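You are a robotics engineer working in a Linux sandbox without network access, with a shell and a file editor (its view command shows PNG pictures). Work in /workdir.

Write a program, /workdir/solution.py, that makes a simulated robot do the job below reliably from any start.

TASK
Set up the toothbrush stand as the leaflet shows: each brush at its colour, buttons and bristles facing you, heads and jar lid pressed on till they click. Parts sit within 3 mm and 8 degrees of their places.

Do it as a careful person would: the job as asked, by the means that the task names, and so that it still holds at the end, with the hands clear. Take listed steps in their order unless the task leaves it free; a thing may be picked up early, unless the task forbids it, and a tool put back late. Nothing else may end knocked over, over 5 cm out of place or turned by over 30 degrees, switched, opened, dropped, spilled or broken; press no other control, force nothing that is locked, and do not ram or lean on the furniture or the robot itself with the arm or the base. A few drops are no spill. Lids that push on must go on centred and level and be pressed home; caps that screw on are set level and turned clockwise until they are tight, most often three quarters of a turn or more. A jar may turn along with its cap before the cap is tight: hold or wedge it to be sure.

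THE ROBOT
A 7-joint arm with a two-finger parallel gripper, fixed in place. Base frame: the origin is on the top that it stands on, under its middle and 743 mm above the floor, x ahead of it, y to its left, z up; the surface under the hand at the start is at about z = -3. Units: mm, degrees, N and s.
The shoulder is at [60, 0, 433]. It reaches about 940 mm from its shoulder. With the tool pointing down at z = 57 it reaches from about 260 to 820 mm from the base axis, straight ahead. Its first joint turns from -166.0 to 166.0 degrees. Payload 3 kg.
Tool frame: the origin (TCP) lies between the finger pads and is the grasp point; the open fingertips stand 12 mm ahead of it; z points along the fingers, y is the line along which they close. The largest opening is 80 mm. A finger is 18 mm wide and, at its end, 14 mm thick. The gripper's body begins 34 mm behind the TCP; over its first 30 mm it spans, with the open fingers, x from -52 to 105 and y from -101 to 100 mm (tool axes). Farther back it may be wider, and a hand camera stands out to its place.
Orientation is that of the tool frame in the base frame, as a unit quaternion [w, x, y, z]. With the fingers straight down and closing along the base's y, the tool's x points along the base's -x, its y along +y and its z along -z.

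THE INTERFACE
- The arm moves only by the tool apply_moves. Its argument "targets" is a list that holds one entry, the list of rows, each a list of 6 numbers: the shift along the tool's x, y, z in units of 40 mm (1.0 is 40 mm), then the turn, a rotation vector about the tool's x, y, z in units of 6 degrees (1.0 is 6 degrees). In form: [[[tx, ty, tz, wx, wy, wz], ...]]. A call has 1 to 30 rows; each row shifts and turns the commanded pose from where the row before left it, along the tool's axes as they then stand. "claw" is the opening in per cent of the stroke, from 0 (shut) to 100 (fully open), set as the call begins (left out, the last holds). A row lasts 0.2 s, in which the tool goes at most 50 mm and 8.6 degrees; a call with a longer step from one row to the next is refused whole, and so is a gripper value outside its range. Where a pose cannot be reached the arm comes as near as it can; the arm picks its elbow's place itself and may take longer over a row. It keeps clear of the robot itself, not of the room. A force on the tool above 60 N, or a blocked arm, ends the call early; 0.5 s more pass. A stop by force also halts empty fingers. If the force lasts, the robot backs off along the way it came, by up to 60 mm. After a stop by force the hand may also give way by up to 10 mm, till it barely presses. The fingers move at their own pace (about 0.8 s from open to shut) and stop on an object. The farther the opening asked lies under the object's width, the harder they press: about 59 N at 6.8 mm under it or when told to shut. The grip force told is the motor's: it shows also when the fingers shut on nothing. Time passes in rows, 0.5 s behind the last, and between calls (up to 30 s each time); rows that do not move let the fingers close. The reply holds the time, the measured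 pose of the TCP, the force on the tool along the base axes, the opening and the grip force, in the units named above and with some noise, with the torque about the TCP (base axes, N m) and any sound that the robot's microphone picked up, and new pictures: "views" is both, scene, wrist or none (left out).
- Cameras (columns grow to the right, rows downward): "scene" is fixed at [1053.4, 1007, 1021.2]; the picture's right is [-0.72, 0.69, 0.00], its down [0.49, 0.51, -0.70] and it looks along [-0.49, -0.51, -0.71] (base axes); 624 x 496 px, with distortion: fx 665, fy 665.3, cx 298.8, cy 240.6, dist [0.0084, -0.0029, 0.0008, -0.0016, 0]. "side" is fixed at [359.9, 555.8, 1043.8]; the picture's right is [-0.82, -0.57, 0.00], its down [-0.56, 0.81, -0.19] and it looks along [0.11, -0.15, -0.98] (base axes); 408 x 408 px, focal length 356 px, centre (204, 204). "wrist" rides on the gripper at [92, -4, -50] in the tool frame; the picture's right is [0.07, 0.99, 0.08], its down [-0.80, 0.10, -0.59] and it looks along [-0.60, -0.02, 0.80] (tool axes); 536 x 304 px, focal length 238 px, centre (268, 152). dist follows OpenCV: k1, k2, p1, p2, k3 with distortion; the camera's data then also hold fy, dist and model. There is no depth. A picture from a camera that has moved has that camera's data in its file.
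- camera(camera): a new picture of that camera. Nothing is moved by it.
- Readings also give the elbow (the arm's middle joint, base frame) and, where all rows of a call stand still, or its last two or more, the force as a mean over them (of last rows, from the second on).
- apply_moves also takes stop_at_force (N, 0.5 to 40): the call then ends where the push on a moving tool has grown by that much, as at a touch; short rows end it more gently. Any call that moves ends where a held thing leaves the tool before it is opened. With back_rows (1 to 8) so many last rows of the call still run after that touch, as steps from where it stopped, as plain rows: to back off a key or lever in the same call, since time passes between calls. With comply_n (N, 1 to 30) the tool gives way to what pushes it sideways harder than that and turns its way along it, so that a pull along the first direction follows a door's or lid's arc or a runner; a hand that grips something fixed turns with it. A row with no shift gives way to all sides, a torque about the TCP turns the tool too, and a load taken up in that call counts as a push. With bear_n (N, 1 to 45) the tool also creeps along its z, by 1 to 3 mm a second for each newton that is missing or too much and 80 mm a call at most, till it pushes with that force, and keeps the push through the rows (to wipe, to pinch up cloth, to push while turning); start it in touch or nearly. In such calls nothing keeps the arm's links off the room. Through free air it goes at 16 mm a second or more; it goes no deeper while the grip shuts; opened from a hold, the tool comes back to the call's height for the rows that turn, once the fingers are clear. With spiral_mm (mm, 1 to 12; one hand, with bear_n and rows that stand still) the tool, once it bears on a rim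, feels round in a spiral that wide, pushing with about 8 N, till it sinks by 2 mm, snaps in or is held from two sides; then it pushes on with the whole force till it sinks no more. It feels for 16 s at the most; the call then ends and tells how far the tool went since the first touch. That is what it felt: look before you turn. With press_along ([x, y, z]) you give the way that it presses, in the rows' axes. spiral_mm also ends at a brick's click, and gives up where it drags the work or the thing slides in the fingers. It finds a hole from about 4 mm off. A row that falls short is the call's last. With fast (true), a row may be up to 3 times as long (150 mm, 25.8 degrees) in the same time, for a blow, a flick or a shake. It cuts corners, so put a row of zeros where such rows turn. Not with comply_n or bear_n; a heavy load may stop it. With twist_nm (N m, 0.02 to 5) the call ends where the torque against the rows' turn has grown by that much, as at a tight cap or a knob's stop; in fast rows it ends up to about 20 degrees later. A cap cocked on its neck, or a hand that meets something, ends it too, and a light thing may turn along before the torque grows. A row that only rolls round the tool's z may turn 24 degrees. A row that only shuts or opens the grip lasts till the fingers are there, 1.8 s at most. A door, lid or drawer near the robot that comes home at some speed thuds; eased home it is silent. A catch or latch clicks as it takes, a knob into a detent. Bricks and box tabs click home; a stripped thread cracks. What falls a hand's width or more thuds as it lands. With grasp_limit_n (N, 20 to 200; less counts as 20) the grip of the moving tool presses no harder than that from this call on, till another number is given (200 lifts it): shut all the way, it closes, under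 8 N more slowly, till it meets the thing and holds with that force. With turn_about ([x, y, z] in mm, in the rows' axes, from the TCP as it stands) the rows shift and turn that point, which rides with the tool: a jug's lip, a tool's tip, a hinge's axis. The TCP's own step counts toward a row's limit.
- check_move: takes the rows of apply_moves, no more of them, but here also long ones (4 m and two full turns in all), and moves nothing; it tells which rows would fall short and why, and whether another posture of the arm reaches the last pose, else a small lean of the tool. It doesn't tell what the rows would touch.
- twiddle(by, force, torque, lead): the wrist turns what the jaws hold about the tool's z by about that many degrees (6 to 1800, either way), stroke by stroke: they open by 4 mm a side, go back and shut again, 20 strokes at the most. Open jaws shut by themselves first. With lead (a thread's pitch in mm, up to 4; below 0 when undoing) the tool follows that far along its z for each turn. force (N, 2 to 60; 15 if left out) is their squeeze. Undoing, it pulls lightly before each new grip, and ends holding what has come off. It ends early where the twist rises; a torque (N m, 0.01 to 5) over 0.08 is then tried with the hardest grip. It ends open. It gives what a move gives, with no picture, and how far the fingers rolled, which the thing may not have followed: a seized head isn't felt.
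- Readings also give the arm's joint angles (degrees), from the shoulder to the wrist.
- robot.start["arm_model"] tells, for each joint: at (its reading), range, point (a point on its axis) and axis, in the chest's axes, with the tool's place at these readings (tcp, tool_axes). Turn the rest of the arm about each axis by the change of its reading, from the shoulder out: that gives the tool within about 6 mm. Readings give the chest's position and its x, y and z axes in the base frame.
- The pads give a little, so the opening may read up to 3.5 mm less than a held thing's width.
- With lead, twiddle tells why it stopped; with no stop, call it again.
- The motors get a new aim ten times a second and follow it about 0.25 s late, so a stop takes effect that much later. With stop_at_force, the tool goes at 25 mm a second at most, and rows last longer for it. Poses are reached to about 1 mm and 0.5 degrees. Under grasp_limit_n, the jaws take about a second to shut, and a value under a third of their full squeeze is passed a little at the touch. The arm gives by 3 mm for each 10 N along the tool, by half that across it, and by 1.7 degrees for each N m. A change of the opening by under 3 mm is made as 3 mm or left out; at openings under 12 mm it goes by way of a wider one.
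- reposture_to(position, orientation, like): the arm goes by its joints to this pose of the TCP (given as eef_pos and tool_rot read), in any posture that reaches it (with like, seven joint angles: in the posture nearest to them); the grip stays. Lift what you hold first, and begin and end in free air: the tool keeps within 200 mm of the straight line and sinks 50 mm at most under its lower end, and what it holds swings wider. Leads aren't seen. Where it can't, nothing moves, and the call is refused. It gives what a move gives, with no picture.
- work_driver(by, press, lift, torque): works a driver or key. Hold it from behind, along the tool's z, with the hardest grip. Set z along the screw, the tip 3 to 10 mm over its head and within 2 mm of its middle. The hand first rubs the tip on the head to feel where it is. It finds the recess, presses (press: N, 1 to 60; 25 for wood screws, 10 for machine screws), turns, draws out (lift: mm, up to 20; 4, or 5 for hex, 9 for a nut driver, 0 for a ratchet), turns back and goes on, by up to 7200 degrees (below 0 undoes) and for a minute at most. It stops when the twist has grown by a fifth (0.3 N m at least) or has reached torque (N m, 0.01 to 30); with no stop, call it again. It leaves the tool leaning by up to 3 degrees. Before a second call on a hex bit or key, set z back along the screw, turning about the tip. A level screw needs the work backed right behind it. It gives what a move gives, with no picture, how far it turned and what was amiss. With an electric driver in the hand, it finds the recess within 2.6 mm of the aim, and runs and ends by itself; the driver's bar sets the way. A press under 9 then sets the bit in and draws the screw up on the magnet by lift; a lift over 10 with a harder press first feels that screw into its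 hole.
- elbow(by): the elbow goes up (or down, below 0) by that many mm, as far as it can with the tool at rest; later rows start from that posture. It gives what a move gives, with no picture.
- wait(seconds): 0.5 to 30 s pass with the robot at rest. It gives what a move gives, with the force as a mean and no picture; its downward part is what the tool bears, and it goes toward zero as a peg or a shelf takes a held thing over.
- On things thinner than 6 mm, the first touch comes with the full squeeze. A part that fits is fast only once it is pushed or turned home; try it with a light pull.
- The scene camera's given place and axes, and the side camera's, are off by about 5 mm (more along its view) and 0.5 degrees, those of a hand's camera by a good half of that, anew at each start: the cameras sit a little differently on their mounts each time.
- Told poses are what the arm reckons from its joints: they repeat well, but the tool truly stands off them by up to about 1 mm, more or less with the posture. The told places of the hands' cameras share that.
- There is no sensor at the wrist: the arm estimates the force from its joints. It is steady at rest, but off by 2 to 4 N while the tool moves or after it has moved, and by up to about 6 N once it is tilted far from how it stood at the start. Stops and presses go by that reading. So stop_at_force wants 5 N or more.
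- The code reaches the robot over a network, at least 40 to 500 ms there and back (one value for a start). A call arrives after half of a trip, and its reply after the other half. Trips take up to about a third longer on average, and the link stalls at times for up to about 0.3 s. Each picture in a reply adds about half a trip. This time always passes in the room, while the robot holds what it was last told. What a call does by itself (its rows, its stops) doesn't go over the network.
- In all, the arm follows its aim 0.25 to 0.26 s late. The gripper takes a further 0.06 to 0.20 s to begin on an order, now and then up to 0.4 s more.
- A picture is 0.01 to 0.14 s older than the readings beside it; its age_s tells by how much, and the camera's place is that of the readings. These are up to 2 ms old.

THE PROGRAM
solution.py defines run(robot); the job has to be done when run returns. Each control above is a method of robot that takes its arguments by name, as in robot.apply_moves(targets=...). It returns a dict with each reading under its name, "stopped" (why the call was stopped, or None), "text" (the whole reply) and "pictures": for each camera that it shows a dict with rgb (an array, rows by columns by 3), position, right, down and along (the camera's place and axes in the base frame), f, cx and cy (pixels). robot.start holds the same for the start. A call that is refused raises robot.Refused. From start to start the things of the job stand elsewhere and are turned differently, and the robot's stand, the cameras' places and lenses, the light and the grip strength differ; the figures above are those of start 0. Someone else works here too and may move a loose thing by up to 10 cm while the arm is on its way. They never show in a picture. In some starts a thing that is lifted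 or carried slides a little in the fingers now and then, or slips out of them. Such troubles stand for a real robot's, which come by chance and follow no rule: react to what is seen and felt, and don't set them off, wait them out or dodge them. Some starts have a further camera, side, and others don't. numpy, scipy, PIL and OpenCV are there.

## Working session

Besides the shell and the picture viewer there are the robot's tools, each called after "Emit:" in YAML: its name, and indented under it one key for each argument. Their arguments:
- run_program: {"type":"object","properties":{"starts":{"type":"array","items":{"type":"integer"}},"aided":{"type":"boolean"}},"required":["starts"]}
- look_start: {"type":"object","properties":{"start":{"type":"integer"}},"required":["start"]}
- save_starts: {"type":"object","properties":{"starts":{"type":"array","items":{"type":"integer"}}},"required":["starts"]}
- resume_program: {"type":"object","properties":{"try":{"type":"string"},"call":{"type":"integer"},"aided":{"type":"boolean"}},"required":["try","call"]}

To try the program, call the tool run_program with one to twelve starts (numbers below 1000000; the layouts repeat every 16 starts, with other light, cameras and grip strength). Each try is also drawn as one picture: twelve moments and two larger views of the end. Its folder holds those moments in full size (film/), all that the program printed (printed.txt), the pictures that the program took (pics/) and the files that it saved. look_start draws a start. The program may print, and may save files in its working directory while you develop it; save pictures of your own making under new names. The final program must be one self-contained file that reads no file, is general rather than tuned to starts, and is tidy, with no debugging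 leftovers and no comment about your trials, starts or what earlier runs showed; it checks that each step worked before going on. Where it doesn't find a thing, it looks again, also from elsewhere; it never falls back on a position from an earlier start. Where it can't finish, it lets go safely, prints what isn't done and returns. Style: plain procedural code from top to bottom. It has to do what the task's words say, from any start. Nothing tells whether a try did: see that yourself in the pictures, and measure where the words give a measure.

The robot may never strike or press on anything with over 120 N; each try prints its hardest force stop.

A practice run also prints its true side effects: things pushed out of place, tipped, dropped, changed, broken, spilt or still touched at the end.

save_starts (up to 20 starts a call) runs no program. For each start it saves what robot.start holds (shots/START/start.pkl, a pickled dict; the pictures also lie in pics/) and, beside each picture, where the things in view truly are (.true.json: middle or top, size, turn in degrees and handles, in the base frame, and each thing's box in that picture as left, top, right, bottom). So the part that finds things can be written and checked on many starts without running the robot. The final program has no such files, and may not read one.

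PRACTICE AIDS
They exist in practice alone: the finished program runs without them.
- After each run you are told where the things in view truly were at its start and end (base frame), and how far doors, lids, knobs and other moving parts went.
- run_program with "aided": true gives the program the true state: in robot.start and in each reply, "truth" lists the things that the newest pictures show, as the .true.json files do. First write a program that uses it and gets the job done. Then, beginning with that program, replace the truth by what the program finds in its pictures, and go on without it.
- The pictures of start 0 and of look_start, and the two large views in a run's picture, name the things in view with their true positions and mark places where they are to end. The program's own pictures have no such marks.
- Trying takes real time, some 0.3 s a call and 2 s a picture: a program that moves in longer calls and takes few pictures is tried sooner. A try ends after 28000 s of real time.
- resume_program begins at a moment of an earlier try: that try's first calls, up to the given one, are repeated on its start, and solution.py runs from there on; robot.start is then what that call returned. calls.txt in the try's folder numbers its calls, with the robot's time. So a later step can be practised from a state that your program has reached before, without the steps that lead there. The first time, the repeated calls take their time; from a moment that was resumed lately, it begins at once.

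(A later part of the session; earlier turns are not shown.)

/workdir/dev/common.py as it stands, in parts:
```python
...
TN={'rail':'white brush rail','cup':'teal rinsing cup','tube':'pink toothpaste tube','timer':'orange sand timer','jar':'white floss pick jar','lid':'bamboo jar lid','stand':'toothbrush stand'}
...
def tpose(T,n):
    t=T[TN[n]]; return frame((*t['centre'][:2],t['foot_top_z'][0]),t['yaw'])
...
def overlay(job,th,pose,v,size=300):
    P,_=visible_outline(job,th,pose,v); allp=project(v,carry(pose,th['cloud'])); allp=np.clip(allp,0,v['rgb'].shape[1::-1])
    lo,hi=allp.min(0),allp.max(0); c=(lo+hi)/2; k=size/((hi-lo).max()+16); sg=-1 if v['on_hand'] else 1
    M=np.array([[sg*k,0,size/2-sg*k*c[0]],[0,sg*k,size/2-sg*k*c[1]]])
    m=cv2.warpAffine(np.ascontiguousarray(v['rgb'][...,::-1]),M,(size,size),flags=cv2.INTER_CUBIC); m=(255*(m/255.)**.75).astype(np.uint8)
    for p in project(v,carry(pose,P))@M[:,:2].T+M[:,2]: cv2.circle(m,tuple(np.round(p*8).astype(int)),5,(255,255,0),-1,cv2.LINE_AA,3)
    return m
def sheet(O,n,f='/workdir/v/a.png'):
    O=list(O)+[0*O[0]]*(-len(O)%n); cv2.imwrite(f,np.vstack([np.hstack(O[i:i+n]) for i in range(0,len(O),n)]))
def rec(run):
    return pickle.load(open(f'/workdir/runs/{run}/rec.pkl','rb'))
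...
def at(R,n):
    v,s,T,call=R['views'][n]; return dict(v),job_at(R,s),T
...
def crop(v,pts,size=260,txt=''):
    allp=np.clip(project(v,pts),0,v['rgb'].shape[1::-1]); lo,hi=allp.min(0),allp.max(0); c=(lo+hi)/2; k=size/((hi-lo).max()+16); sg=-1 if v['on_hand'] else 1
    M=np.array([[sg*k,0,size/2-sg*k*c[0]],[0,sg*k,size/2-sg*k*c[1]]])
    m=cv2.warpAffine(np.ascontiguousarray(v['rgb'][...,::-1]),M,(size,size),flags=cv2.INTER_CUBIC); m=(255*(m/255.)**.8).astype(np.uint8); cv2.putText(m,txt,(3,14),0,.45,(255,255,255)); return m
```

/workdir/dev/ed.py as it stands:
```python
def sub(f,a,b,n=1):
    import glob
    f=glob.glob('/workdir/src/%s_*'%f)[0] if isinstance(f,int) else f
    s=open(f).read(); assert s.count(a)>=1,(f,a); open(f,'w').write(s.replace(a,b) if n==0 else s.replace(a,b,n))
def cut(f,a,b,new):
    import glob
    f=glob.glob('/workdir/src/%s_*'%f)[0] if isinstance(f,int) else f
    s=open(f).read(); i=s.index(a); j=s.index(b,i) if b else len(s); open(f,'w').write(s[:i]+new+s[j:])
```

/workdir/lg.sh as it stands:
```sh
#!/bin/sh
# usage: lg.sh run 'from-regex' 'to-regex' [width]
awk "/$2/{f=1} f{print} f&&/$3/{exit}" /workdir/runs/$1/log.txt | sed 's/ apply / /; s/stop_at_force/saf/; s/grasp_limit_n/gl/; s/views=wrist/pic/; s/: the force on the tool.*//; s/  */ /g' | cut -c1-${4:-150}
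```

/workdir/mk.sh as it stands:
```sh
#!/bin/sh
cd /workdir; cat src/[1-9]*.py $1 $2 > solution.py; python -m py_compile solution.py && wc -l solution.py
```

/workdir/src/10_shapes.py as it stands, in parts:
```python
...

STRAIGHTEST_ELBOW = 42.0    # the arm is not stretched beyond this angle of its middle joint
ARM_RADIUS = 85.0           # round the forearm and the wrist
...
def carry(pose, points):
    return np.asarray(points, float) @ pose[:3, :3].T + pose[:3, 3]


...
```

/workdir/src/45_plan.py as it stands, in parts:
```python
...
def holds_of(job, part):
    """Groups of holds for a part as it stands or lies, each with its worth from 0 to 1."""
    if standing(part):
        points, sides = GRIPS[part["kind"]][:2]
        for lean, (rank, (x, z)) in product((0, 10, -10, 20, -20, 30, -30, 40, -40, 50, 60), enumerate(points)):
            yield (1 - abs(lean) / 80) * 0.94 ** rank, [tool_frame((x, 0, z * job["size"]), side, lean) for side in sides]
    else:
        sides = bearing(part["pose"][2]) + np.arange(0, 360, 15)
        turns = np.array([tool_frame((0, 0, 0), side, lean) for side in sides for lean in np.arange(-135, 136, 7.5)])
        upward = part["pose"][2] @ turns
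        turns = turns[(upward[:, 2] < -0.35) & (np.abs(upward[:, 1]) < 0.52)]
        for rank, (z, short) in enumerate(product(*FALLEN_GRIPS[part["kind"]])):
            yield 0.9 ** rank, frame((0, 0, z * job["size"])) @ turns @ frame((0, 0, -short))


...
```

Emit:
run_program:
  starts: [15]
  aided: true

```text
start 15: the program ran to its end; ended at 23 s after 14 calls; force stops 0; side effects: none; picture: runs/013_start15/film.png
truly, at the start (base frame, mm): toothbrush stand middle [458.0, 236.0, 15.0], turned -180.0 degrees; white brush rail middle [225.0, 338.0, 12.0], turned 108.0 degrees; red toothbrush handle middle [734.0, 238.0, 76.0], turned 35.0 degrees; red toothbrush head middle [843.0, 272.0, 43.0], turned 123.0 degrees; yellow toothbrush handle middle [681.0, 262.0, 76.0], turned 128.0 degrees; yellow toothbrush head middle [777.0, 298.0, 43.0], turned 157.0 degrees; green toothbrush handle middle [787.0, 214.0, 76.0], turned 48.0 degrees; green toothbrush head middle [876.0, 248.0, 43.0], turned 169.0 degrees; blue toothbrush handle middle [839.0, 191.0, 76.0], turned -42.0 degrees; blue toothbrush head middle [701.0, 333.0, 43.0], turned 161.0 degrees; teal rinsing cup middle [102.0, 294.0, 42.0], turned 20.0 degrees; pink toothpaste tube middle [171.0, 273.0, 60.0], turned 15.0 degrees; orange sand timer middle [79.0, 345.0, 40.0], turned -140.0 degrees; white floss pick jar middle [154.0, 355.0, 25.0], turned -8.0 degrees; bamboo jar lid middle [131.0, 427.0, 12.0], turned 119.0 degrees; rinsing things board middle [167.0, 336.0, 0.0], turned -174.0 degrees
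truly, at the end (base frame, mm): toothbrush stand middle [458.0, 236.0, 15.0], turned -180.0 degrees; white brush rail middle [225.0, 338.0, 12.0], turned 108.0 degrees; red toothbrush handle middle [734.0, 238.0, 76.0], turned 35.0 degrees; red toothbrush head middle [843.0, 272.0, 43.0], turned 123.0 degrees; yellow toothbrush handle middle [681.0, 262.0, 76.0], turned 128.0 degrees; yellow toothbrush head middle [777.0, 298.0, 43.0], turned 157.0 degrees; green toothbrush handle middle [787.0, 214.0, 76.0], turned 48.0 degrees; green toothbrush head middle [876.0, 248.0, 43.0], turned 169.0 degrees; blue toothbrush handle middle [839.0, 191.0, 76.0], turned -42.0 degrees; blue toothbrush head middle [701.0, 333.0, 43.0], turned 161.0 degrees; teal rinsing cup middle [102.0, 294.0, 42.0], turned 20.0 degrees; pink toothpaste tube middle [171.0, 273.0, 60.0], turned 15.0 degrees; orange sand timer middle [79.0, 345.0, 40.0], turned -140.0 degrees; white floss pick jar middle [154.0, 355.0, 25.0], turned -8.0 degrees; bamboo jar lid middle [131.0, 427.0, 12.0], turned 119.0 degrees; toothbrush board middle [772.0, 253.0, 6.0], turned 156.0 degrees
880 [  31.9   71.9   18.2   26.6  -31.6   61.  -145.2] 37.0 [-0.4  2.5 -0.2] [-0.1  0.5  0.2] 
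900 [  31.9   71.9   18.2   26.7  -31.6   61.  -145.2] 37.0 [-16.7  11.   -8. ] [-0.1  0.5  0.2] 
915 [  31.9   71.9   18.2   26.7  -31.6   61.  -145.2] 37.0 [-29.   17.4 -13.6] [-0.1  0.5  0.2] 
925 [  32.    72.    18.    26.5  -31.4   61.1 -145.2] 37.0 [-37.5  21.4 -17.5] [-0.1  0.5  0.2] 
935 [  32.1   71.2   16.9   27.6  -30.5   60.6 -145.1] 37.0 [-45.3  25.9 -22.1] [-0.1  0.5  0.2] 
945 [  36.9   69.    -0.7   30.8  -12.5   57.8 -148.4] 37.0 [-53.4  31.6 -25.2] [-0.1  0.5  0.2] 
62 20 37.0 would fall short: row 1 (row 1: the arm is stretched; short by 40.0 mm and 2.0 degrees; no clear posture reaches the last pose from here)
62 25 37.0 would fall short: row 1 (row 1: the arm is stretched; short by 21.0 mm and 1.0 degrees; no clear posture reaches the last pose from here)
62 30 37.0 every row is in reach
76 25 37.0 would fall short: row 1 (row 1: the arm is stretched; short by 9.0 mm and 0.0 degrees; no clear posture reaches the last pose from here)
76 30 38.0 every row is in reach
```

```bash
cd /workdir && python - <<'E'
exec(open('dev/ed.py').read())
sub(45,"product((0, 10, -10, 20, -20, 30, -30, 40, -40, 50, 60), enumerate(points))","product((0, 10, -10, 20, -20, 28, -28, 35, -35, 42, 50), enumerate(points))")
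sub(10,"STRAIGHTEST_ELBOW = 42.0","STRAIGHTEST_ELBOW = 36.0")
E
(python dev/t_plan.py 0 & python dev/t_plan.py 1; wait) 2>&1 | sort -n | tr '\n' '|'; ./mk.sh dev/hook.py
```

```text
0 28 |1 35 yhead0 0.08 l-35 18,18;|2 29 |3 37 |4 28 |5 31 |6 27 ttube-90 0.27 l-35 25,25;|7 31 |8 30 |9 30 |11 29 |12 29 |13 34 |14 49 rrail-58 0.20 l10 14,25; bhead180 0.13 l35 25,25;|15 37 rrail75 0.28 l10 12,25; ghead180 0.05 l35 14,4;|1883 solution.py
```

Emit:
run_program:
  starts: [15,6]
  aided: true

```text
start 15: the program ran to its end; ended at 858 s after 336 calls; force stops 0; side effects: none; picture: runs/014_start15/film.png
truly, at the start (base frame, mm): toothbrush stand middle [458.0, 236.0, 15.0], turned -180.0 degrees; white brush rail middle [225.0, 338.0, 12.0], turned 108.0 degrees; red toothbrush handle middle [734.0, 238.0, 76.0], turned 35.0 degrees; red toothbrush head middle [843.0, 272.0, 43.0], turned 123.0 degrees; yellow toothbrush handle middle [681.0, 262.0, 76.0], turned 128.0 degrees; yellow toothbrush head middle [777.0, 298.0, 43.0], turned 157.0 degrees; green toothbrush handle middle [787.0, 214.0, 76.0], turned 48.0 degrees; green toothbrush head middle [876.0, 248.0, 43.0], turned 169.0 degrees; blue toothbrush handle middle [839.0, 191.0, 76.0], turned -42.0 degrees; blue toothbrush head middle [701.0, 333.0, 43.0], turned 161.0 degrees; teal rinsing cup middle [102.0, 294.0, 42.0], turned 20.0 degrees; pink toothpaste tube middle [171.0, 273.0, 60.0], turned 15.0 degrees; orange sand timer middle [79.0, 345.0, 40.0], turned -140.0 degrees; white floss pick jar middle [154.0, 355.0, 25.0], turned -8.0 degrees; bamboo jar lid middle [131.0, 427.0, 12.0], turned 119.0 degrees; rinsing things board middle [167.0, 336.0, 0.0], turned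 -174.0 degrees
truly, at the end (base frame, mm): toothbrush stand middle [458.0, 236.0, 15.0], turned -180.0 degrees; white brush rail middle [458.0, 199.0, 21.0], turned -180.0 degrees; red toothbrush handle middle [548.0, 197.0, 84.0], turned 180.0 degrees; red toothbrush head middle [549.0, 199.0, 175.0], turned -179.0 degrees; yellow toothbrush handle middle [487.0, 197.0, 84.0], turned -178.0 degrees; yellow toothbrush head middle [487.0, 199.0, 175.0], turned 180.0 degrees; green toothbrush handle middle [428.0, 196.0, 84.0], turned 179.0 degrees; green toothbrush head middle [428.0, 199.0, 175.0], turned -179.0 degrees; blue toothbrush handle middle [369.0, 195.0, 84.0], turned 179.0 degrees; blue toothbrush head middle [369.0, 197.0, 175.0], turned -180.0 degrees; teal rinsing cup middle [553.0, 270.0, 50.0], turned -40.0 degrees; pink toothpaste tube middle [482.0, 269.0, 69.0], turned 0.0 degrees; orange sand timer middle [426.0, 269.0, 49.0], turned -13.0 degrees; white floss pick jar middle [363.0, 269.0, 34.0], turned 64.0 degrees; bamboo jar lid middle [363.0, 269.0, 57.0], turned -51.0 degrees; brush stand leaflet middle [486.0, -50.0, 127.0], turned -170.0 degrees
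The stand is set up.
WORST xy,z,yaw,tilt [1.3 1.2 2.  0. ]
calls 336 pics 75 cpu 85

start 6: the program ran to its end; ended at 1198 s after 513 calls; force stops 0; side effects: none; picture: runs/014_start6/film.png
truly, at the start (base frame, mm): toothbrush stand middle [443.0, 336.0, 14.0], turned -175.0 degrees; white brush rail middle [177.0, 350.0, 13.0], turned 104.0 degrees; red toothbrush handle middle [630.0, 213.0, 75.0], turned -143.0 degrees; red toothbrush head middle [821.0, 208.0, 42.0], turned 148.0 degrees; yellow toothbrush handle middle [735.0, 169.0, 75.0], turned -22.0 degrees; yellow toothbrush head middle [654.0, 256.0, 42.0], turned -170.0 degrees; green toothbrush handle middle [788.0, 147.0, 75.0], turned 180.0 degrees; green toothbrush head middle [785.0, 228.0, 42.0], turned 162.0 degrees; blue toothbrush handle middle [683.0, 191.0, 75.0], turned 48.0 degrees; blue toothbrush head middle [686.0, 250.0, 42.0], turned 171.0 degrees; teal rinsing cup middle [47.0, 260.0, 42.0], turned -77.0 degrees; pink toothpaste tube middle [143.0, 271.0, 60.0], turned 96.0 degrees; orange sand timer middle [21.0, 311.0, 41.0], turned -47.0 degrees; white floss pick jar middle [77.0, 365.0, 26.0], turned 146.0 degrees; bamboo jar lid middle [32.0, 413.0, 13.0], turned -4.0 degrees; toothbrush board middle [720.0, 208.0, 6.0], turned 157.0 degrees
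truly, at the end (base frame, mm): toothbrush stand middle [444.0, 337.0, 14.0], turned -176.0 degrees; white brush rail middle [447.0, 300.0, 20.0], turned -176.0 degrees; red toothbrush handle middle [535.0, 304.0, 83.0], turned -175.0 degrees; red toothbrush head middle [535.0, 306.0, 173.0], turned -175.0 degrees; yellow toothbrush handle middle [477.0, 300.0, 83.0], turned -176.0 degrees; yellow toothbrush head middle [477.0, 302.0, 173.0], turned -176.0 degrees; green toothbrush handle middle [418.0, 295.0, 83.0], turned -176.0 degrees; green toothbrush head middle [418.0, 297.0, 174.0], turned -176.0 degrees; blue toothbrush handle middle [359.0, 290.0, 83.0], turned -177.0 degrees; blue toothbrush head middle [359.0, 292.0, 173.0], turned -176.0 degrees; teal rinsing cup middle [535.0, 377.0, 50.0], turned -112.0 degrees; pink toothpaste tube middle [465.0, 372.0, 68.0], turned -176.0 degrees; orange sand timer middle [409.0, 368.0, 48.0], turned -13.0 degrees; white floss pick jar middle [347.0, 363.0, 33.0], turned -49.0 degrees; bamboo jar lid middle [103.0, 406.0, 13.0], turned -149.0 degrees; rinsing things board middle [115.0, 335.0, 0.0], turned -165.0 degrees
Setback: the tube is turned by 4 degrees
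Setback: the lid slipped out of the fingers
Setback: there is no room to grip the lid
Setback: there is no room to grip the lid
Setback: there is no room to grip the lid
Setback: there is no room to grip the lid
Not fitted: lid
WORST xy,z,yaw,tilt [247.8  42.4   1.    0. ] lid [247.8  42.4   0.    0. ]
calls 513 pics 120 cpu 130
```

```bash
cd /workdir && cp -r src /tmp/src_v2; ./lg.sh 014_start6 'pick_up lid' 'no room' 170 | grep -v '\. n1 \|again.*0\.[789]' | head -60; ./lg.sh 014_start6 'pick_up tube' '!!' 170
```

```text
 343 pick_up lid T[-0.0 -0.0 19.9 s120.0 l10.0] v75 P[32.1 413.0 5.2 y-0.0 t0.0]
 344 . elbow n0 by=100 p[ 23.9 421.6 219. ] F[ 3. -0.7 0.3] gap79.8 g0 
 345 . n21 claw=78.98 p[ 31.9 412.7 50.5] F[3. 0.2 2.2] gap65.0 g0 
 346 fit lid (v76) P[32.1 413.0 5.2 y-0.0 t0.0] -> P[32.9 412.6 5.2 y-0.0 t0.0] 0.91 TRUE[32 413 5 y-4 t0]
 346 fit lid (v75 v76) P[32.9 412.6 5.2 y-0.0 t0.0] -> P[32.8 412.8 5.4 y-0.0 t0.2] 0.83 TRUE[32 413 5 y-4 t0]
 347 . n2 p[ 32.6 412.9 37. ] F[2.3 0.8 1.2] gap65.0 g0 
 348 . n4 saf=7 p[ 32.8 412.3 25.8] F[2.4 0.4 1.2] gap65.0 g0 
 349 . n4 claw=0 gl=200 p[ 32.9 412.4 26. ] F[2.4 0.2 1.7] gap41.4 g51 
 350 . n5 p[ 32.5 412.7 56. ] F[ 3. -1.1 0.4] gap41.4 g50 
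 350 /pick_up -> None P[32.3 413.1 35.4 y-0.0 t0.2] TRUE[32 413 35 y-4 t0]
 350 put_in lid 200.00 P[32.3 413.1 35.4 y-0.0 t0.2]
 351 . elbow n0 by=100 p[ 32.5 412.9 55.9] F[ 1.4 -1.5 -0.1] gap41.4 g50 
 352 . n30 p[ 59.4 408.8 59.6] F[ 1.5 -0.8 0.2] gap10.1 g0 stopped in row 8: the held thing left the tool 
 352 !! Trouble('the lid slipped out of the fingers')
 352 back_off 
 353 . n3 p[ 59.4 408.8 59.5] F[ 2.2 -1.1 0.4] gap0.0 g38 
 354 . n13 p[ 59. 408.9 234.6] F[ 1.2 -0.6 -0.5] gap0.0 g38 
 354 /back_off -> None
 354 take_stock [ 59.4 408.8 15.18]
 355 . n6 claw=100.00 p[ 81.9 423.3 259.6] F[ 2.1 0.1 -0.6] gap80.0 g0 
 357 . n15 claw=100.00 p[ 64.5 383. 258.8] F[ 2.1 -0.4 0.2] gap80.0 g0 
 359 . n16 claw=100.00 p[ 34.5 416.5 259.3] F[3.8 0.1 0.8] gap80.0 g0 
 360 search lid 3 views (280) -> (0.76 P[62.1 411.5 6.6 y-0.0 t0.0]) TRUE[62 412 5 y-43 t0]
 360 search lid 3 views (280 True) -> (0.82 T[62.2 411.5 26.1 s0.0 l0.7]) TRUE[62 412 5 y-43 t0]
 360 /take_stock -> None
 360 next_part -> lid
 360 size_up lid T[62.2 411.5 26.1 s0.0 l0.7]
 361 . n4 claw=100.00 p[ 74.2 406. 224.8] F[ 2.1 -0.5 1.8] gap80.0 g0 
 362 fit lid (v80) T[62.2 411.5 26.1 s0.0 l0.7] -> T[62.4 411.8 26.1 s0.0 l0.7] 0.84 TRUE[62 412 5 y-43 t0]
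 362 /size_up -> (v80 True) T[62.4 411.8 26.1 s0.0 l0.7] TRUE[62 412 5 y-43 t0]
 362 plan lid T[62.4 411.8 26.1 s0.0 l0.7]
 362 aside_move lid () T[62.4 411.8 26.1 s0.0 l0.7] -> (0.00 None None) T[62.4 411.8 26.1 s0.0 l0.7] TRUE[62 412 5 y-43 t0]
 362 !! Trouble('there is no room to grip the lid')
 221 pick_up tube T[-0.0 0.0 96.0 s-90.0 l35.0] v51 P[143.7 270.9 6.2 y95.8 t0.0]
 222 . elbow n0 by=100 p[142.1 295.3 219.2] F[ 2.6 -0.7 0.9] gap79.8 g0 
 223 . n16 claw=79.38 p[143.8 270.8 146.1] F[ 4.3 -0.6 0.5] gap63.8 g0 
 224 . n1 pic p[143.8 270.7 146.2] F[ 4.6 -0.8 0.5] gap63.8 g0 q[ 31 12 30 160 39 37 -161] =v52
 224 fit tube (v52) P[143.7 270.9 6.2 y95.8 t0.0] -> P[144.2 270.5 6.1 y98.8 t0.0] 0.86 TRUE[143 271 5 y96 t0]
 224 fit tube (v51 v52) P[144.2 270.5 6.1 y98.8 t0.0] -> P[144.0 270.5 5.7 y96.0 t0.2] 0.81 TRUE[143 271 5 y96 t0]
 225 . n2 p[143.9 270.9 132.6] F[2.7 0. 1.2] gap63.8 g0 
 226 . n9 saf=7 p[143.5 269.5 101.3] F[ 4. -0.2 0.3] gap63.8 g0 
 227 . n3 claw=75.75 gl=20 p[143.6 269.5 101.4] F[4.2 0.2 0.6] gap60.8 g0 
 228 . n3 claw=71.75 gl=20 p[143.6 269.5 101.4] F[4.4 0.2 0.6] gap57.8 g0 
 229 . n3 claw=67.75 gl=20 p[143.6 269.5 101.3] F[4.3 0.1 0.4] gap53.8 g0 
 230 . n3 claw=63.75 gl=20 p[143.6 269.5 101.3] F[4.3 0.2 0.4] gap50.9 g0 
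 231 . n3 claw=59.75 gl=20 p[143.6 269.5 101.2] F[4.4 0. 0.4] gap47.8 g0 
 232 . n3 claw=55.75 gl=20 p[143.6 269.5 101.2] F[4.5 0.1 0.5] gap44.8 g0 
 233 . n3 claw=51.75 gl=20 p[143.6 269.5 101.2] F[4.5 0.2 0.9] gap40.3 g1 
 234 . n3 claw=47.75 gl=20 p[143.7 269.5 101.2] F[4.2 0.2 0.8] gap38.2 g4 stopped in row 3: the held thing left the tool 
 235 . n5 p[143.7 269.3 131.6] F[1.6 1.7 0.3] gap38.2 g4 
 235 /pick_up -> None P[144.0 269.7 36.1 y96.0 t0.2] TRUE[144 270 35 y96 t1]
 235 put_in tube 0.00 P[144.0 269.7 36.1 y96.0 t0.2]
 236 . elbow n0 by=100 p[143.6 269.4 131.4] F[1.7 1.7 0.1] gap38.2 g4 
 237 . n20 p[464.7 369.3 142.7] F[ 1.5 -0.8 1.1] gap38.2 g5 
 238 . n1 pic p[464.3 369.3 142.5] F[ 1.4 -0.8 1.3] gap38.2 g4 q[ 41 40 9 105 -33 66 -203] =v53
 238 measure_grip v53
 238 fit tube (v53) P[464.2 369.4 47.0 y-175.2 t0.1] -> P[462.5 365.8 47.0 y-176.9 t0.5] 0.46 TRUE[464 370 46 y-175 t0]
 238 /measure_grip -> None
 238 fit stand (v53) P[442.8 335.1 -4.9 y-175.0 t0.0] -> P[444.2 334.9 -4.8 y-175.2 t0.0] 0.67 TRUE[444 336 -5 y-175 t0]
 238 lower P[465.9 369.2 11.9 y-175.2 t0.0] 10.62
 239 . n2 p[467.7 371.5 142.4] F[ 2.5 -3. 0.8] gap38.2 g4 
 240 . n9 saf=6 p[466.8 372.5 121.1] F[2.3 0. 0.9] gap38.2 g4 
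 241 . n2 saf=6 p[466.7 372.3 121.2] F[3.2 0.4 1.1] gap38.2 g4 
 242 . n2 saf=6 p[467.1 372.3 120.9] F[ 2.9 -0.7 0.9] gap38.2 g4 
 243 . n11 saf=6 p[467.9 372.9 108. ] F[ 2.4 -0.7 4.6] gap38.2 g4 
 243 /lower -> 0.60
 244 . n3 claw=79.39 p[467.8 371.8 106.6] F[0.7 0.8 0.9] gap63.2 g0 
 245 . n5 p[467.1 372.6 151.7] F[ 1.5 0.5 -0.3] gap63.2 g0 
 245 /put_in -> None P[465.9 369.2 11.9 y-175.2 t0.0] TRUE[467 370 12 y-172 t0]
 245 check_fit tube P[465.9 369.2 11.9 y-175.2 t0.0]
 246 . n1 pic p[467.2 372.5 151.4] F[ 1.4 0.3 -0.2] gap63.2 g0 q[ 41 39 10 105 -34 66 -204] =v54
 246 fit tube (v54) P[465.9 369.2 11.9 y-175.2 t0.0] -> P[466.8 367.6 12.0 y-170.8 t0.0] 0.54 TRUE[467 370 12 y-172 t0]
 246 again tube (v54) -> (0.56 P[466.8 367.6 12.0 y-170.8 t0.0]) TRUE[467 370 12 y-172 t0]
 246 !! Trouble('the tube is turned by 4 degrees')
```

View /workdir/runs/014_start15/film.png

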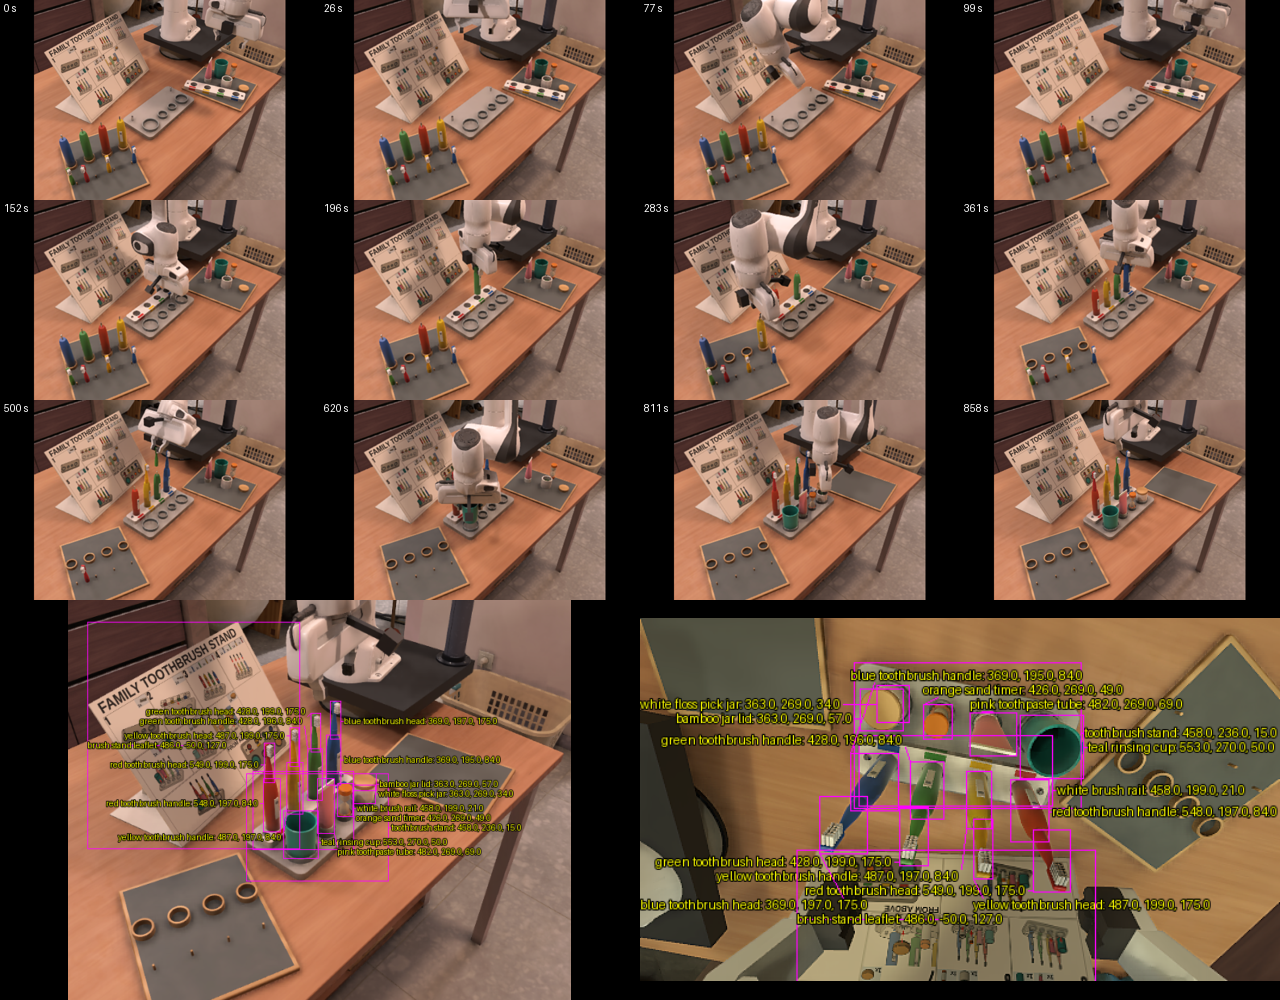

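```bash
cd /workdir && awk '$1>362' runs/014_start6/log.txt | sed 's/  */ /g' | grep -v 'views=wrist\|claw=100\|^ [0-9]* fit\|^ [0-9]* \/\|elbow' | cut -c1-150 | head -70; cat > /tmp/p.py <<'E'
exec(open('/workdir/dev/common.py').read())
R=rec('014_start6'); O=[]
for n in (77,78,79):
    v,job,T=at(R,n); p=job['things']['lid']; O.append(crop(v,carry(tpose(T,'lid'),p['cloud']),220))
for n in (52,53,54):
    v,job,T=at(R,n); p=job['things']['tube']; O.append(overlay(job,p,p['pose'],v,220))
sheet(O,6)
E
python /tmp/p.py
```

```text
 363 . apply n3 p[ 73.8 405.9 224.9] F[ 2.7 -0.3 1.5] gap80.0 g0 
 364 . apply n2 p[ 73.7 405.8 239.6] F[ 2. -0.3 -0.7] gap80.0 g0 
 364 take_stock [ 62.13 411.45 18.38]
 370 again lid (v81 v82 v83) -> (0.78 T[62.4 411.5 25.5 s0.0 l0.5]) TRUE[62 412 5 y-43 t0]
 370 next_part -> lid
 370 size_up lid T[62.4 411.5 25.5 s0.0 l0.5]
 373 plan lid T[62.3 411.8 25.5 s0.0 l0.5]
 373 aside_move lid () T[62.3 411.8 25.5 s0.0 l0.5] -> (0.00 None None) T[62.3 411.8 25.5 s0.0 l0.5] TRUE[62 412 5 y-43 t0] 2s
 373 !! Trouble('there is no room to grip the lid')
 373 back_off 
 374 . apply n3 p[ 74. 406.3 224.2] F[ 3.3 -0.2 1.1] gap80.0 g0 
 375 . apply n2 p[ 73.9 406. 239.6] F[ 3.9 -1.9 0.7] gap80.0 g0 
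 375 take_stock [ 62.42 411.48 17.84]
 382 again lid (v85 v86 v87) -> (0.72 T[62.4 411.6 25.5 s0.0 l0.6]) TRUE[62 412 5 y-43 t0]
 382 next_part -> lid
 382 size_up lid T[62.4 411.6 25.5 s0.0 l0.6]
 385 plan lid T[62.5 412.1 25.5 s0.0 l0.6]
 385 aside_move lid () T[62.5 412.1 25.5 s0.0 l0.6] -> (0.00 None None) T[62.5 412.1 25.5 s0.0 l0.6] TRUE[62 412 5 y-43 t0] 2s
 385 !! Trouble('there is no room to grip the lid')
 385 back_off 
 386 . apply n3 p[ 73.9 405.4 223.9] F[2.1 0.6 0.4] gap80.0 g0 
 387 . apply n2 p[ 73.4 405.6 239.5] F[ 2.4 -0.4 1.1] gap80.0 g0 
 387 take_stock [ 62.31 411.52 17.81]
 396 again lid (v89 v90 v91) -> (0.77 T[62.5 411.6 25.2 s0.0 l0.4]) TRUE[62 412 5 y-43 t0]
 396 next_part -> lid
 396 size_up lid T[62.5 411.6 25.2 s0.0 l0.4]
 399 plan lid T[62.4 411.3 25.2 s0.0 l0.4]
 399 aside_move lid () T[62.4 411.3 25.2 s0.0 l0.4] -> (0.00 None None) T[62.4 411.3 25.2 s0.0 l0.4] TRUE[62 412 5 y-43 t0] 2s
 399 !! Trouble('there is no room to grip the lid')
 399 back_off 
 400 . apply n3 p[ 74.3 407. 223.9] F[ 3. -0.2 0.7] gap80.0 g0 
 401 . apply n2 p[ 73.9 406.6 239.2] F[ 2.2 -0.3 0.7] gap80.0 g0 
 401 take_stock [ 62.46 411.6 17.46]
 410 again lid (v93 v94 v95) -> (0.80 T[62.5 411.4 25.6 s0.0 l0.6]) TRUE[62 412 5 y-43 t0]
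 410 next_part -> lid
 410 size_up lid T[62.5 411.4 25.6 s0.0 l0.6]
 413 plan lid T[62.4 411.5 25.6 s0.0 l0.6]
 413 aside_move lid () T[62.4 411.5 25.6 s0.0 l0.6] -> (0.00 P[-5.1 -7.0 4.7 y54.1 t60.0] P[75.9 414.7 26.8 y150.0 t90.0]) T[62.4 411.5 25.6 s0.0 l0.6
 413 pick_up lid P[-5.1 -7.0 4.7 y54.1 t60.0] v96 T[62.4 411.5 25.6 s0.0 l0.6]
 415 . apply n27 claw=68.84 p[ 57.2 418.8 55.7] F[0.7 1.2 0.9] gap55.0 g0 
 417 . apply n2 p[ 57.6 418.9 43. ] F[ 1.1 -0.2 0.7] gap55.0 g0 
 418 . apply n13 stop_at_force=7 p[ 57.9 417.7 19.7] F[ 0.9 -0.9 1.1] gap55.0 g0 
 419 . apply n4 claw=0 grasp_limit_n=200 p[ 57.9 417.8 19.8] F[ 1. -0.8 1.2] gap41.4 g50 
 420 . apply n5 p[ 57.7 418.7 49.9] F[0.5 0.1 0.9] gap41.4 g50 
 420 put_down P[75.9 414.7 26.8 y150.0 t90.0]
 422 . apply n23 p[ 74.4 409. 70.9] F[ 4.3 -1.3 -0.1] gap41.4 g50 
 423 measure_grip v98
 423 lower P[75.9 414.7 26.8 y150.0 t90.0] 11
 424 . apply n2 p[ 75.6 408.7 71. ] F[ 2.9 -1.2 0. ] gap41.4 g50 
 425 . apply n9 stop_at_force=6 p[ 75. 408.8 48.3] F[ 1.9 -1.7 -0.6] gap41.4 g50 
 426 . apply n16 stop_at_force=6 p[ 75.2 408.8 33.8] F[ 2.9 -0.4 1. ] gap41.4 g50 stopped in row 13: the force on the tool chang 
 427 . apply n3 claw=68.86 p[ 75.2 408.7 33.8] F[ 2.7 -0.4 0.3] gap55.5 g0 
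 428 . apply n5 p[ 84.9 403. 77.9] F[ 3.4 -1.8 0.4] gap55.5 g0 
 428 take_stock [ 75.85 414.68 26.78]
 435 again lid (v99 v100 v101) -> (0.58 P[80.6 415.6 27.2 y149.6 t91.3]) TRUE[74 404 -3 y149 t90]
 435 search lid 3 views (280) -> (0.31 P[74.8 406.0 5.1 y0.0 t0.0]) TRUE[74 404 -3 y149 t90]
 435 search lid 3 views (280 True) -> (0.33 P[78.6 410.8 19.0 y0.0 t2.6]) TRUE[74 404 -3 y149 t90]
 435 next_part -> lid
 435 size_up lid P[80.6 415.6 27.2 y149.6 t91.3]
 438 again lid (v102) -> (0.58 P[81.2 415.4 27.2 y149.1 t91.3]) TRUE[74 404 -3 y149 t90]
 438 plan lid P[81.2 415.4 27.2 y149.1 t91.3]
 438 aside_move lid () P[81.2 415.4 27.2 y149.1 t91.3] -> (0.92 P[-1.4 -3.7 9.2 y69.1 t82.5] P[64.3 408.0 26.8 y-90.0 t90.0]) P[81.2 415.4 27.2 y149.1
 438 pick_up lid P[-1.4 -3.7 9.2 y69.1 t82.5] v102 P[81.2 415.4 27.2 y149.1 t91.3]
 440 . apply n30 claw=68.97 p[ 79.3 406.8 90.6] F[ 1.6 -1.6 1.5] gap55.0 g0 
 441 . apply n4 claw=68.97 p[ 76.7 407.7 78.6] F[0.9 0.4 1. ] gap55.0 g0 
 443 . apply n2 p[ 76.7 406.7 66. ] F[ 2.4 -0.6 1.8] gap55.0 g0 
 444 . apply n19 stop_at_force=7 p[ 76.6 407.8 32.1] F[ 2.7 -1.2 1. ] gap55.0 g0 
 445 . apply n4 claw=0 grasp_limit_n=200 p[ 76.7 407.8 32.1] F[ 2.8 -1.2 0.9] gap41.6 g50 
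 446 . apply n5 p[ 76.9 407.5 62.1] F[2.3 0.8 1.2] gap41.6 g50 
 446 put_down P[64.3 408.0 26.8 y-90.0 t90.0]grep: warning: stray \ before /
```

View /workdir/v/a.png

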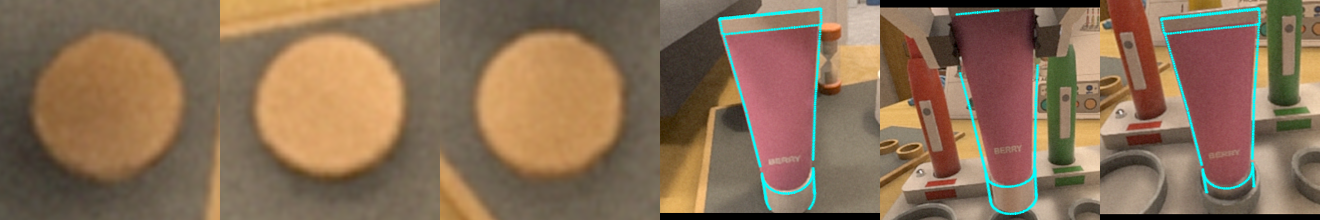

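```bash
cd /workdir && cat > /tmp/p.py <<'E'
exec(open('/workdir/dev/common.py').read())
O=[]
for run in ('014_start6','014_start15'):
    R=rec(run)
    ids=[n for n,(v,s,T,c) in enumerate(R['views']) if s['held']=='tube'][:1]
    for n in (ids[0],ids[0]+1):
        v,job,T=at(R,n); p=job['things']['tube']; pose=tpose(T,'tube'); O.append(overlay(job,p,p['pose'],v,380)); print(n,pose[:3,3],p['pose'][:3,3],job['size'],T[TN['tube']])
sheet(O,4)
E
python /tmp/p.py | cut -c1-330; grep -h 'fit tube' runs/014_start*/log.txt | sed 's/  */ /g' | cut -c1-150
```

```text
53 [464. 370.  46.] [464.24 369.38  47.05] 1.02115747275064 {'name': 'pink toothpaste tube', 'centre': [464.0, 370.0, 101.0], 'size': [43.0, 30.0, 111.0], 'yaw': -175.0, 'tilt': 0, 'foot_top_z': [46.0, 157.0]}
54 [467. 370.  12.] [465.88 369.17  11.89] 1.02115747275064 {'name': 'pink toothpaste tube', 'centre': [467.0, 370.0, 68.0], 'size': [43.0, 30.0, 111.0], 'yaw': -172.0, 'tilt': 0, 'foot_top_z': [12.0, 123.0]}
58 [482. 269.  47.] [482.48 268.21  46.97] 1.0311353387214208 {'name': 'pink toothpaste tube', 'centre': [482.0, 269.0, 103.0], 'size': [44.0, 30.0, 112.0], 'yaw': 1.0, 'tilt': 1, 'foot_top_z': [47.0, 159.0]}
59 [482. 269.  13.] [482.86 268.41  11.44] 1.0311353387214208 {'name': 'pink toothpaste tube', 'centre': [482.0, 269.0, 69.0], 'size': [44.0, 30.0, 112.0], 'yaw': 0.0, 'tilt': 0, 'foot_top_z': [13.0, 124.0]}
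 34 fit tube (v14) P[171.3 273.7 4.5 y14.5 t0.0] -> P[171.9 273.9 4.5 y14.6 t0.0] 0.90 TRUE[171 273 4 y15 t0]
 224 fit tube (v52) P[171.3 273.7 4.5 y14.5 t0.0] -> P[171.0 273.7 4.5 y14.6 t0.0] 0.84 TRUE[171 273 4 y15 t0]
 241 fit tube (v56) P[171.3 273.7 4.5 y14.5 t0.0] -> P[171.7 273.2 4.5 y14.6 t0.1] 0.75 TRUE[171 273 4 y15 t0]
 244 fit tube (v57) P[171.7 273.2 4.5 y14.6 t0.1] -> P[171.7 272.9 4.5 y14.6 t0.0] 0.80 TRUE[171 273 4 y15 t0]
 244 fit tube (v56 v57) P[171.7 272.9 4.5 y14.6 t0.0] -> P[171.7 273.0 4.5 y14.6 t0.0] 0.76 TRUE[171 273 4 y15 t0]
 257 fit tube (v58) P[481.7 268.1 43.3 y0.5 t0.4] -> P[481.6 268.1 43.3 y0.5 t0.5] 0.83 TRUE[482 269 47 y1 t1]
 264 check_fit tube P[482.9 268.4 11.4 y0.4 t0.0]
 265 fit tube (v59) P[482.9 268.4 11.4 y0.4 t0.0] -> P[483.1 268.6 11.5 y-0.0 t0.1] 0.81 TRUE[482 269 13 y0 t0]
 33 fit tube (v14) P[143.9 270.8 6.2 y96.5 t0.0] -> P[143.7 271.3 6.2 y96.2 t0.0] 0.83 TRUE[143 271 5 y96 t0]
 221 fit tube (v51) P[143.9 270.8 6.2 y96.5 t0.0] -> P[143.7 270.9 6.2 y95.8 t0.0] 0.76 TRUE[143 271 5 y96 t0]
 224 fit tube (v52) P[143.7 270.9 6.2 y95.8 t0.0] -> P[144.2 270.5 6.1 y98.8 t0.0] 0.86 TRUE[143 271 5 y96 t0]
 224 fit tube (v51 v52) P[144.2 270.5 6.1 y98.8 t0.0] -> P[144.0 270.5 5.7 y96.0 t0.2] 0.81 TRUE[143 271 5 y96 t0]
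 238 fit tube (v53) P[464.2 369.4 47.0 y-175.2 t0.1] -> P[462.5 365.8 47.0 y-176.9 t0.5] 0.46 TRUE[464 370 46 y-175 t0]
 245 check_fit tube P[465.9 369.2 11.9 y-175.2 t0.0]
 246 fit tube (v54) P[465.9 369.2 11.9 y-175.2 t0.0] -> P[466.8 367.6 12.0 y-170.8 t0.0] 0.54 TRUE[467 370 12 y-172 t0]
 273 fit tube (v62) P[466.4 370.0 13.2 y-172.7 t0.3] -> P[466.3 370.1 13.2 y-172.2 t0.2] 0.69 TRUE[467 370 12 y-172 t0]
 275 fit tube (v63) P[466.3 370.1 13.2 y-172.2 t0.2] -> P[466.8 370.2 13.2 y-172.5 t0.3] 0.78 TRUE[467 370 12 y-172 t0]
 275 fit tube (v62 v63) P[466.8 370.2 13.2 y-172.5 t0.3] -> P[466.8 370.1 13.4 y-172.5 t0.2] 0.73 TRUE[467 370 12 y-172 t0]
 287 fit tube (v64) P[465.5 369.8 47.7 y-175.1 t0.3] -> P[465.7 369.8 47.7 y-174.2 t0.4] 0.85 TRUE[464 370 47 y-175 t1]
 292 check_fit tube P[465.9 370.6 12.0 y-175.2 t0.0]
 293 fit tube (v65) P[465.9 370.6 12.0 y-175.2 t0.0] -> P[465.7 370.7 12.0 y-175.3 t0.1] 0.67 TRUE[465 371 12 y-175 t0]
```

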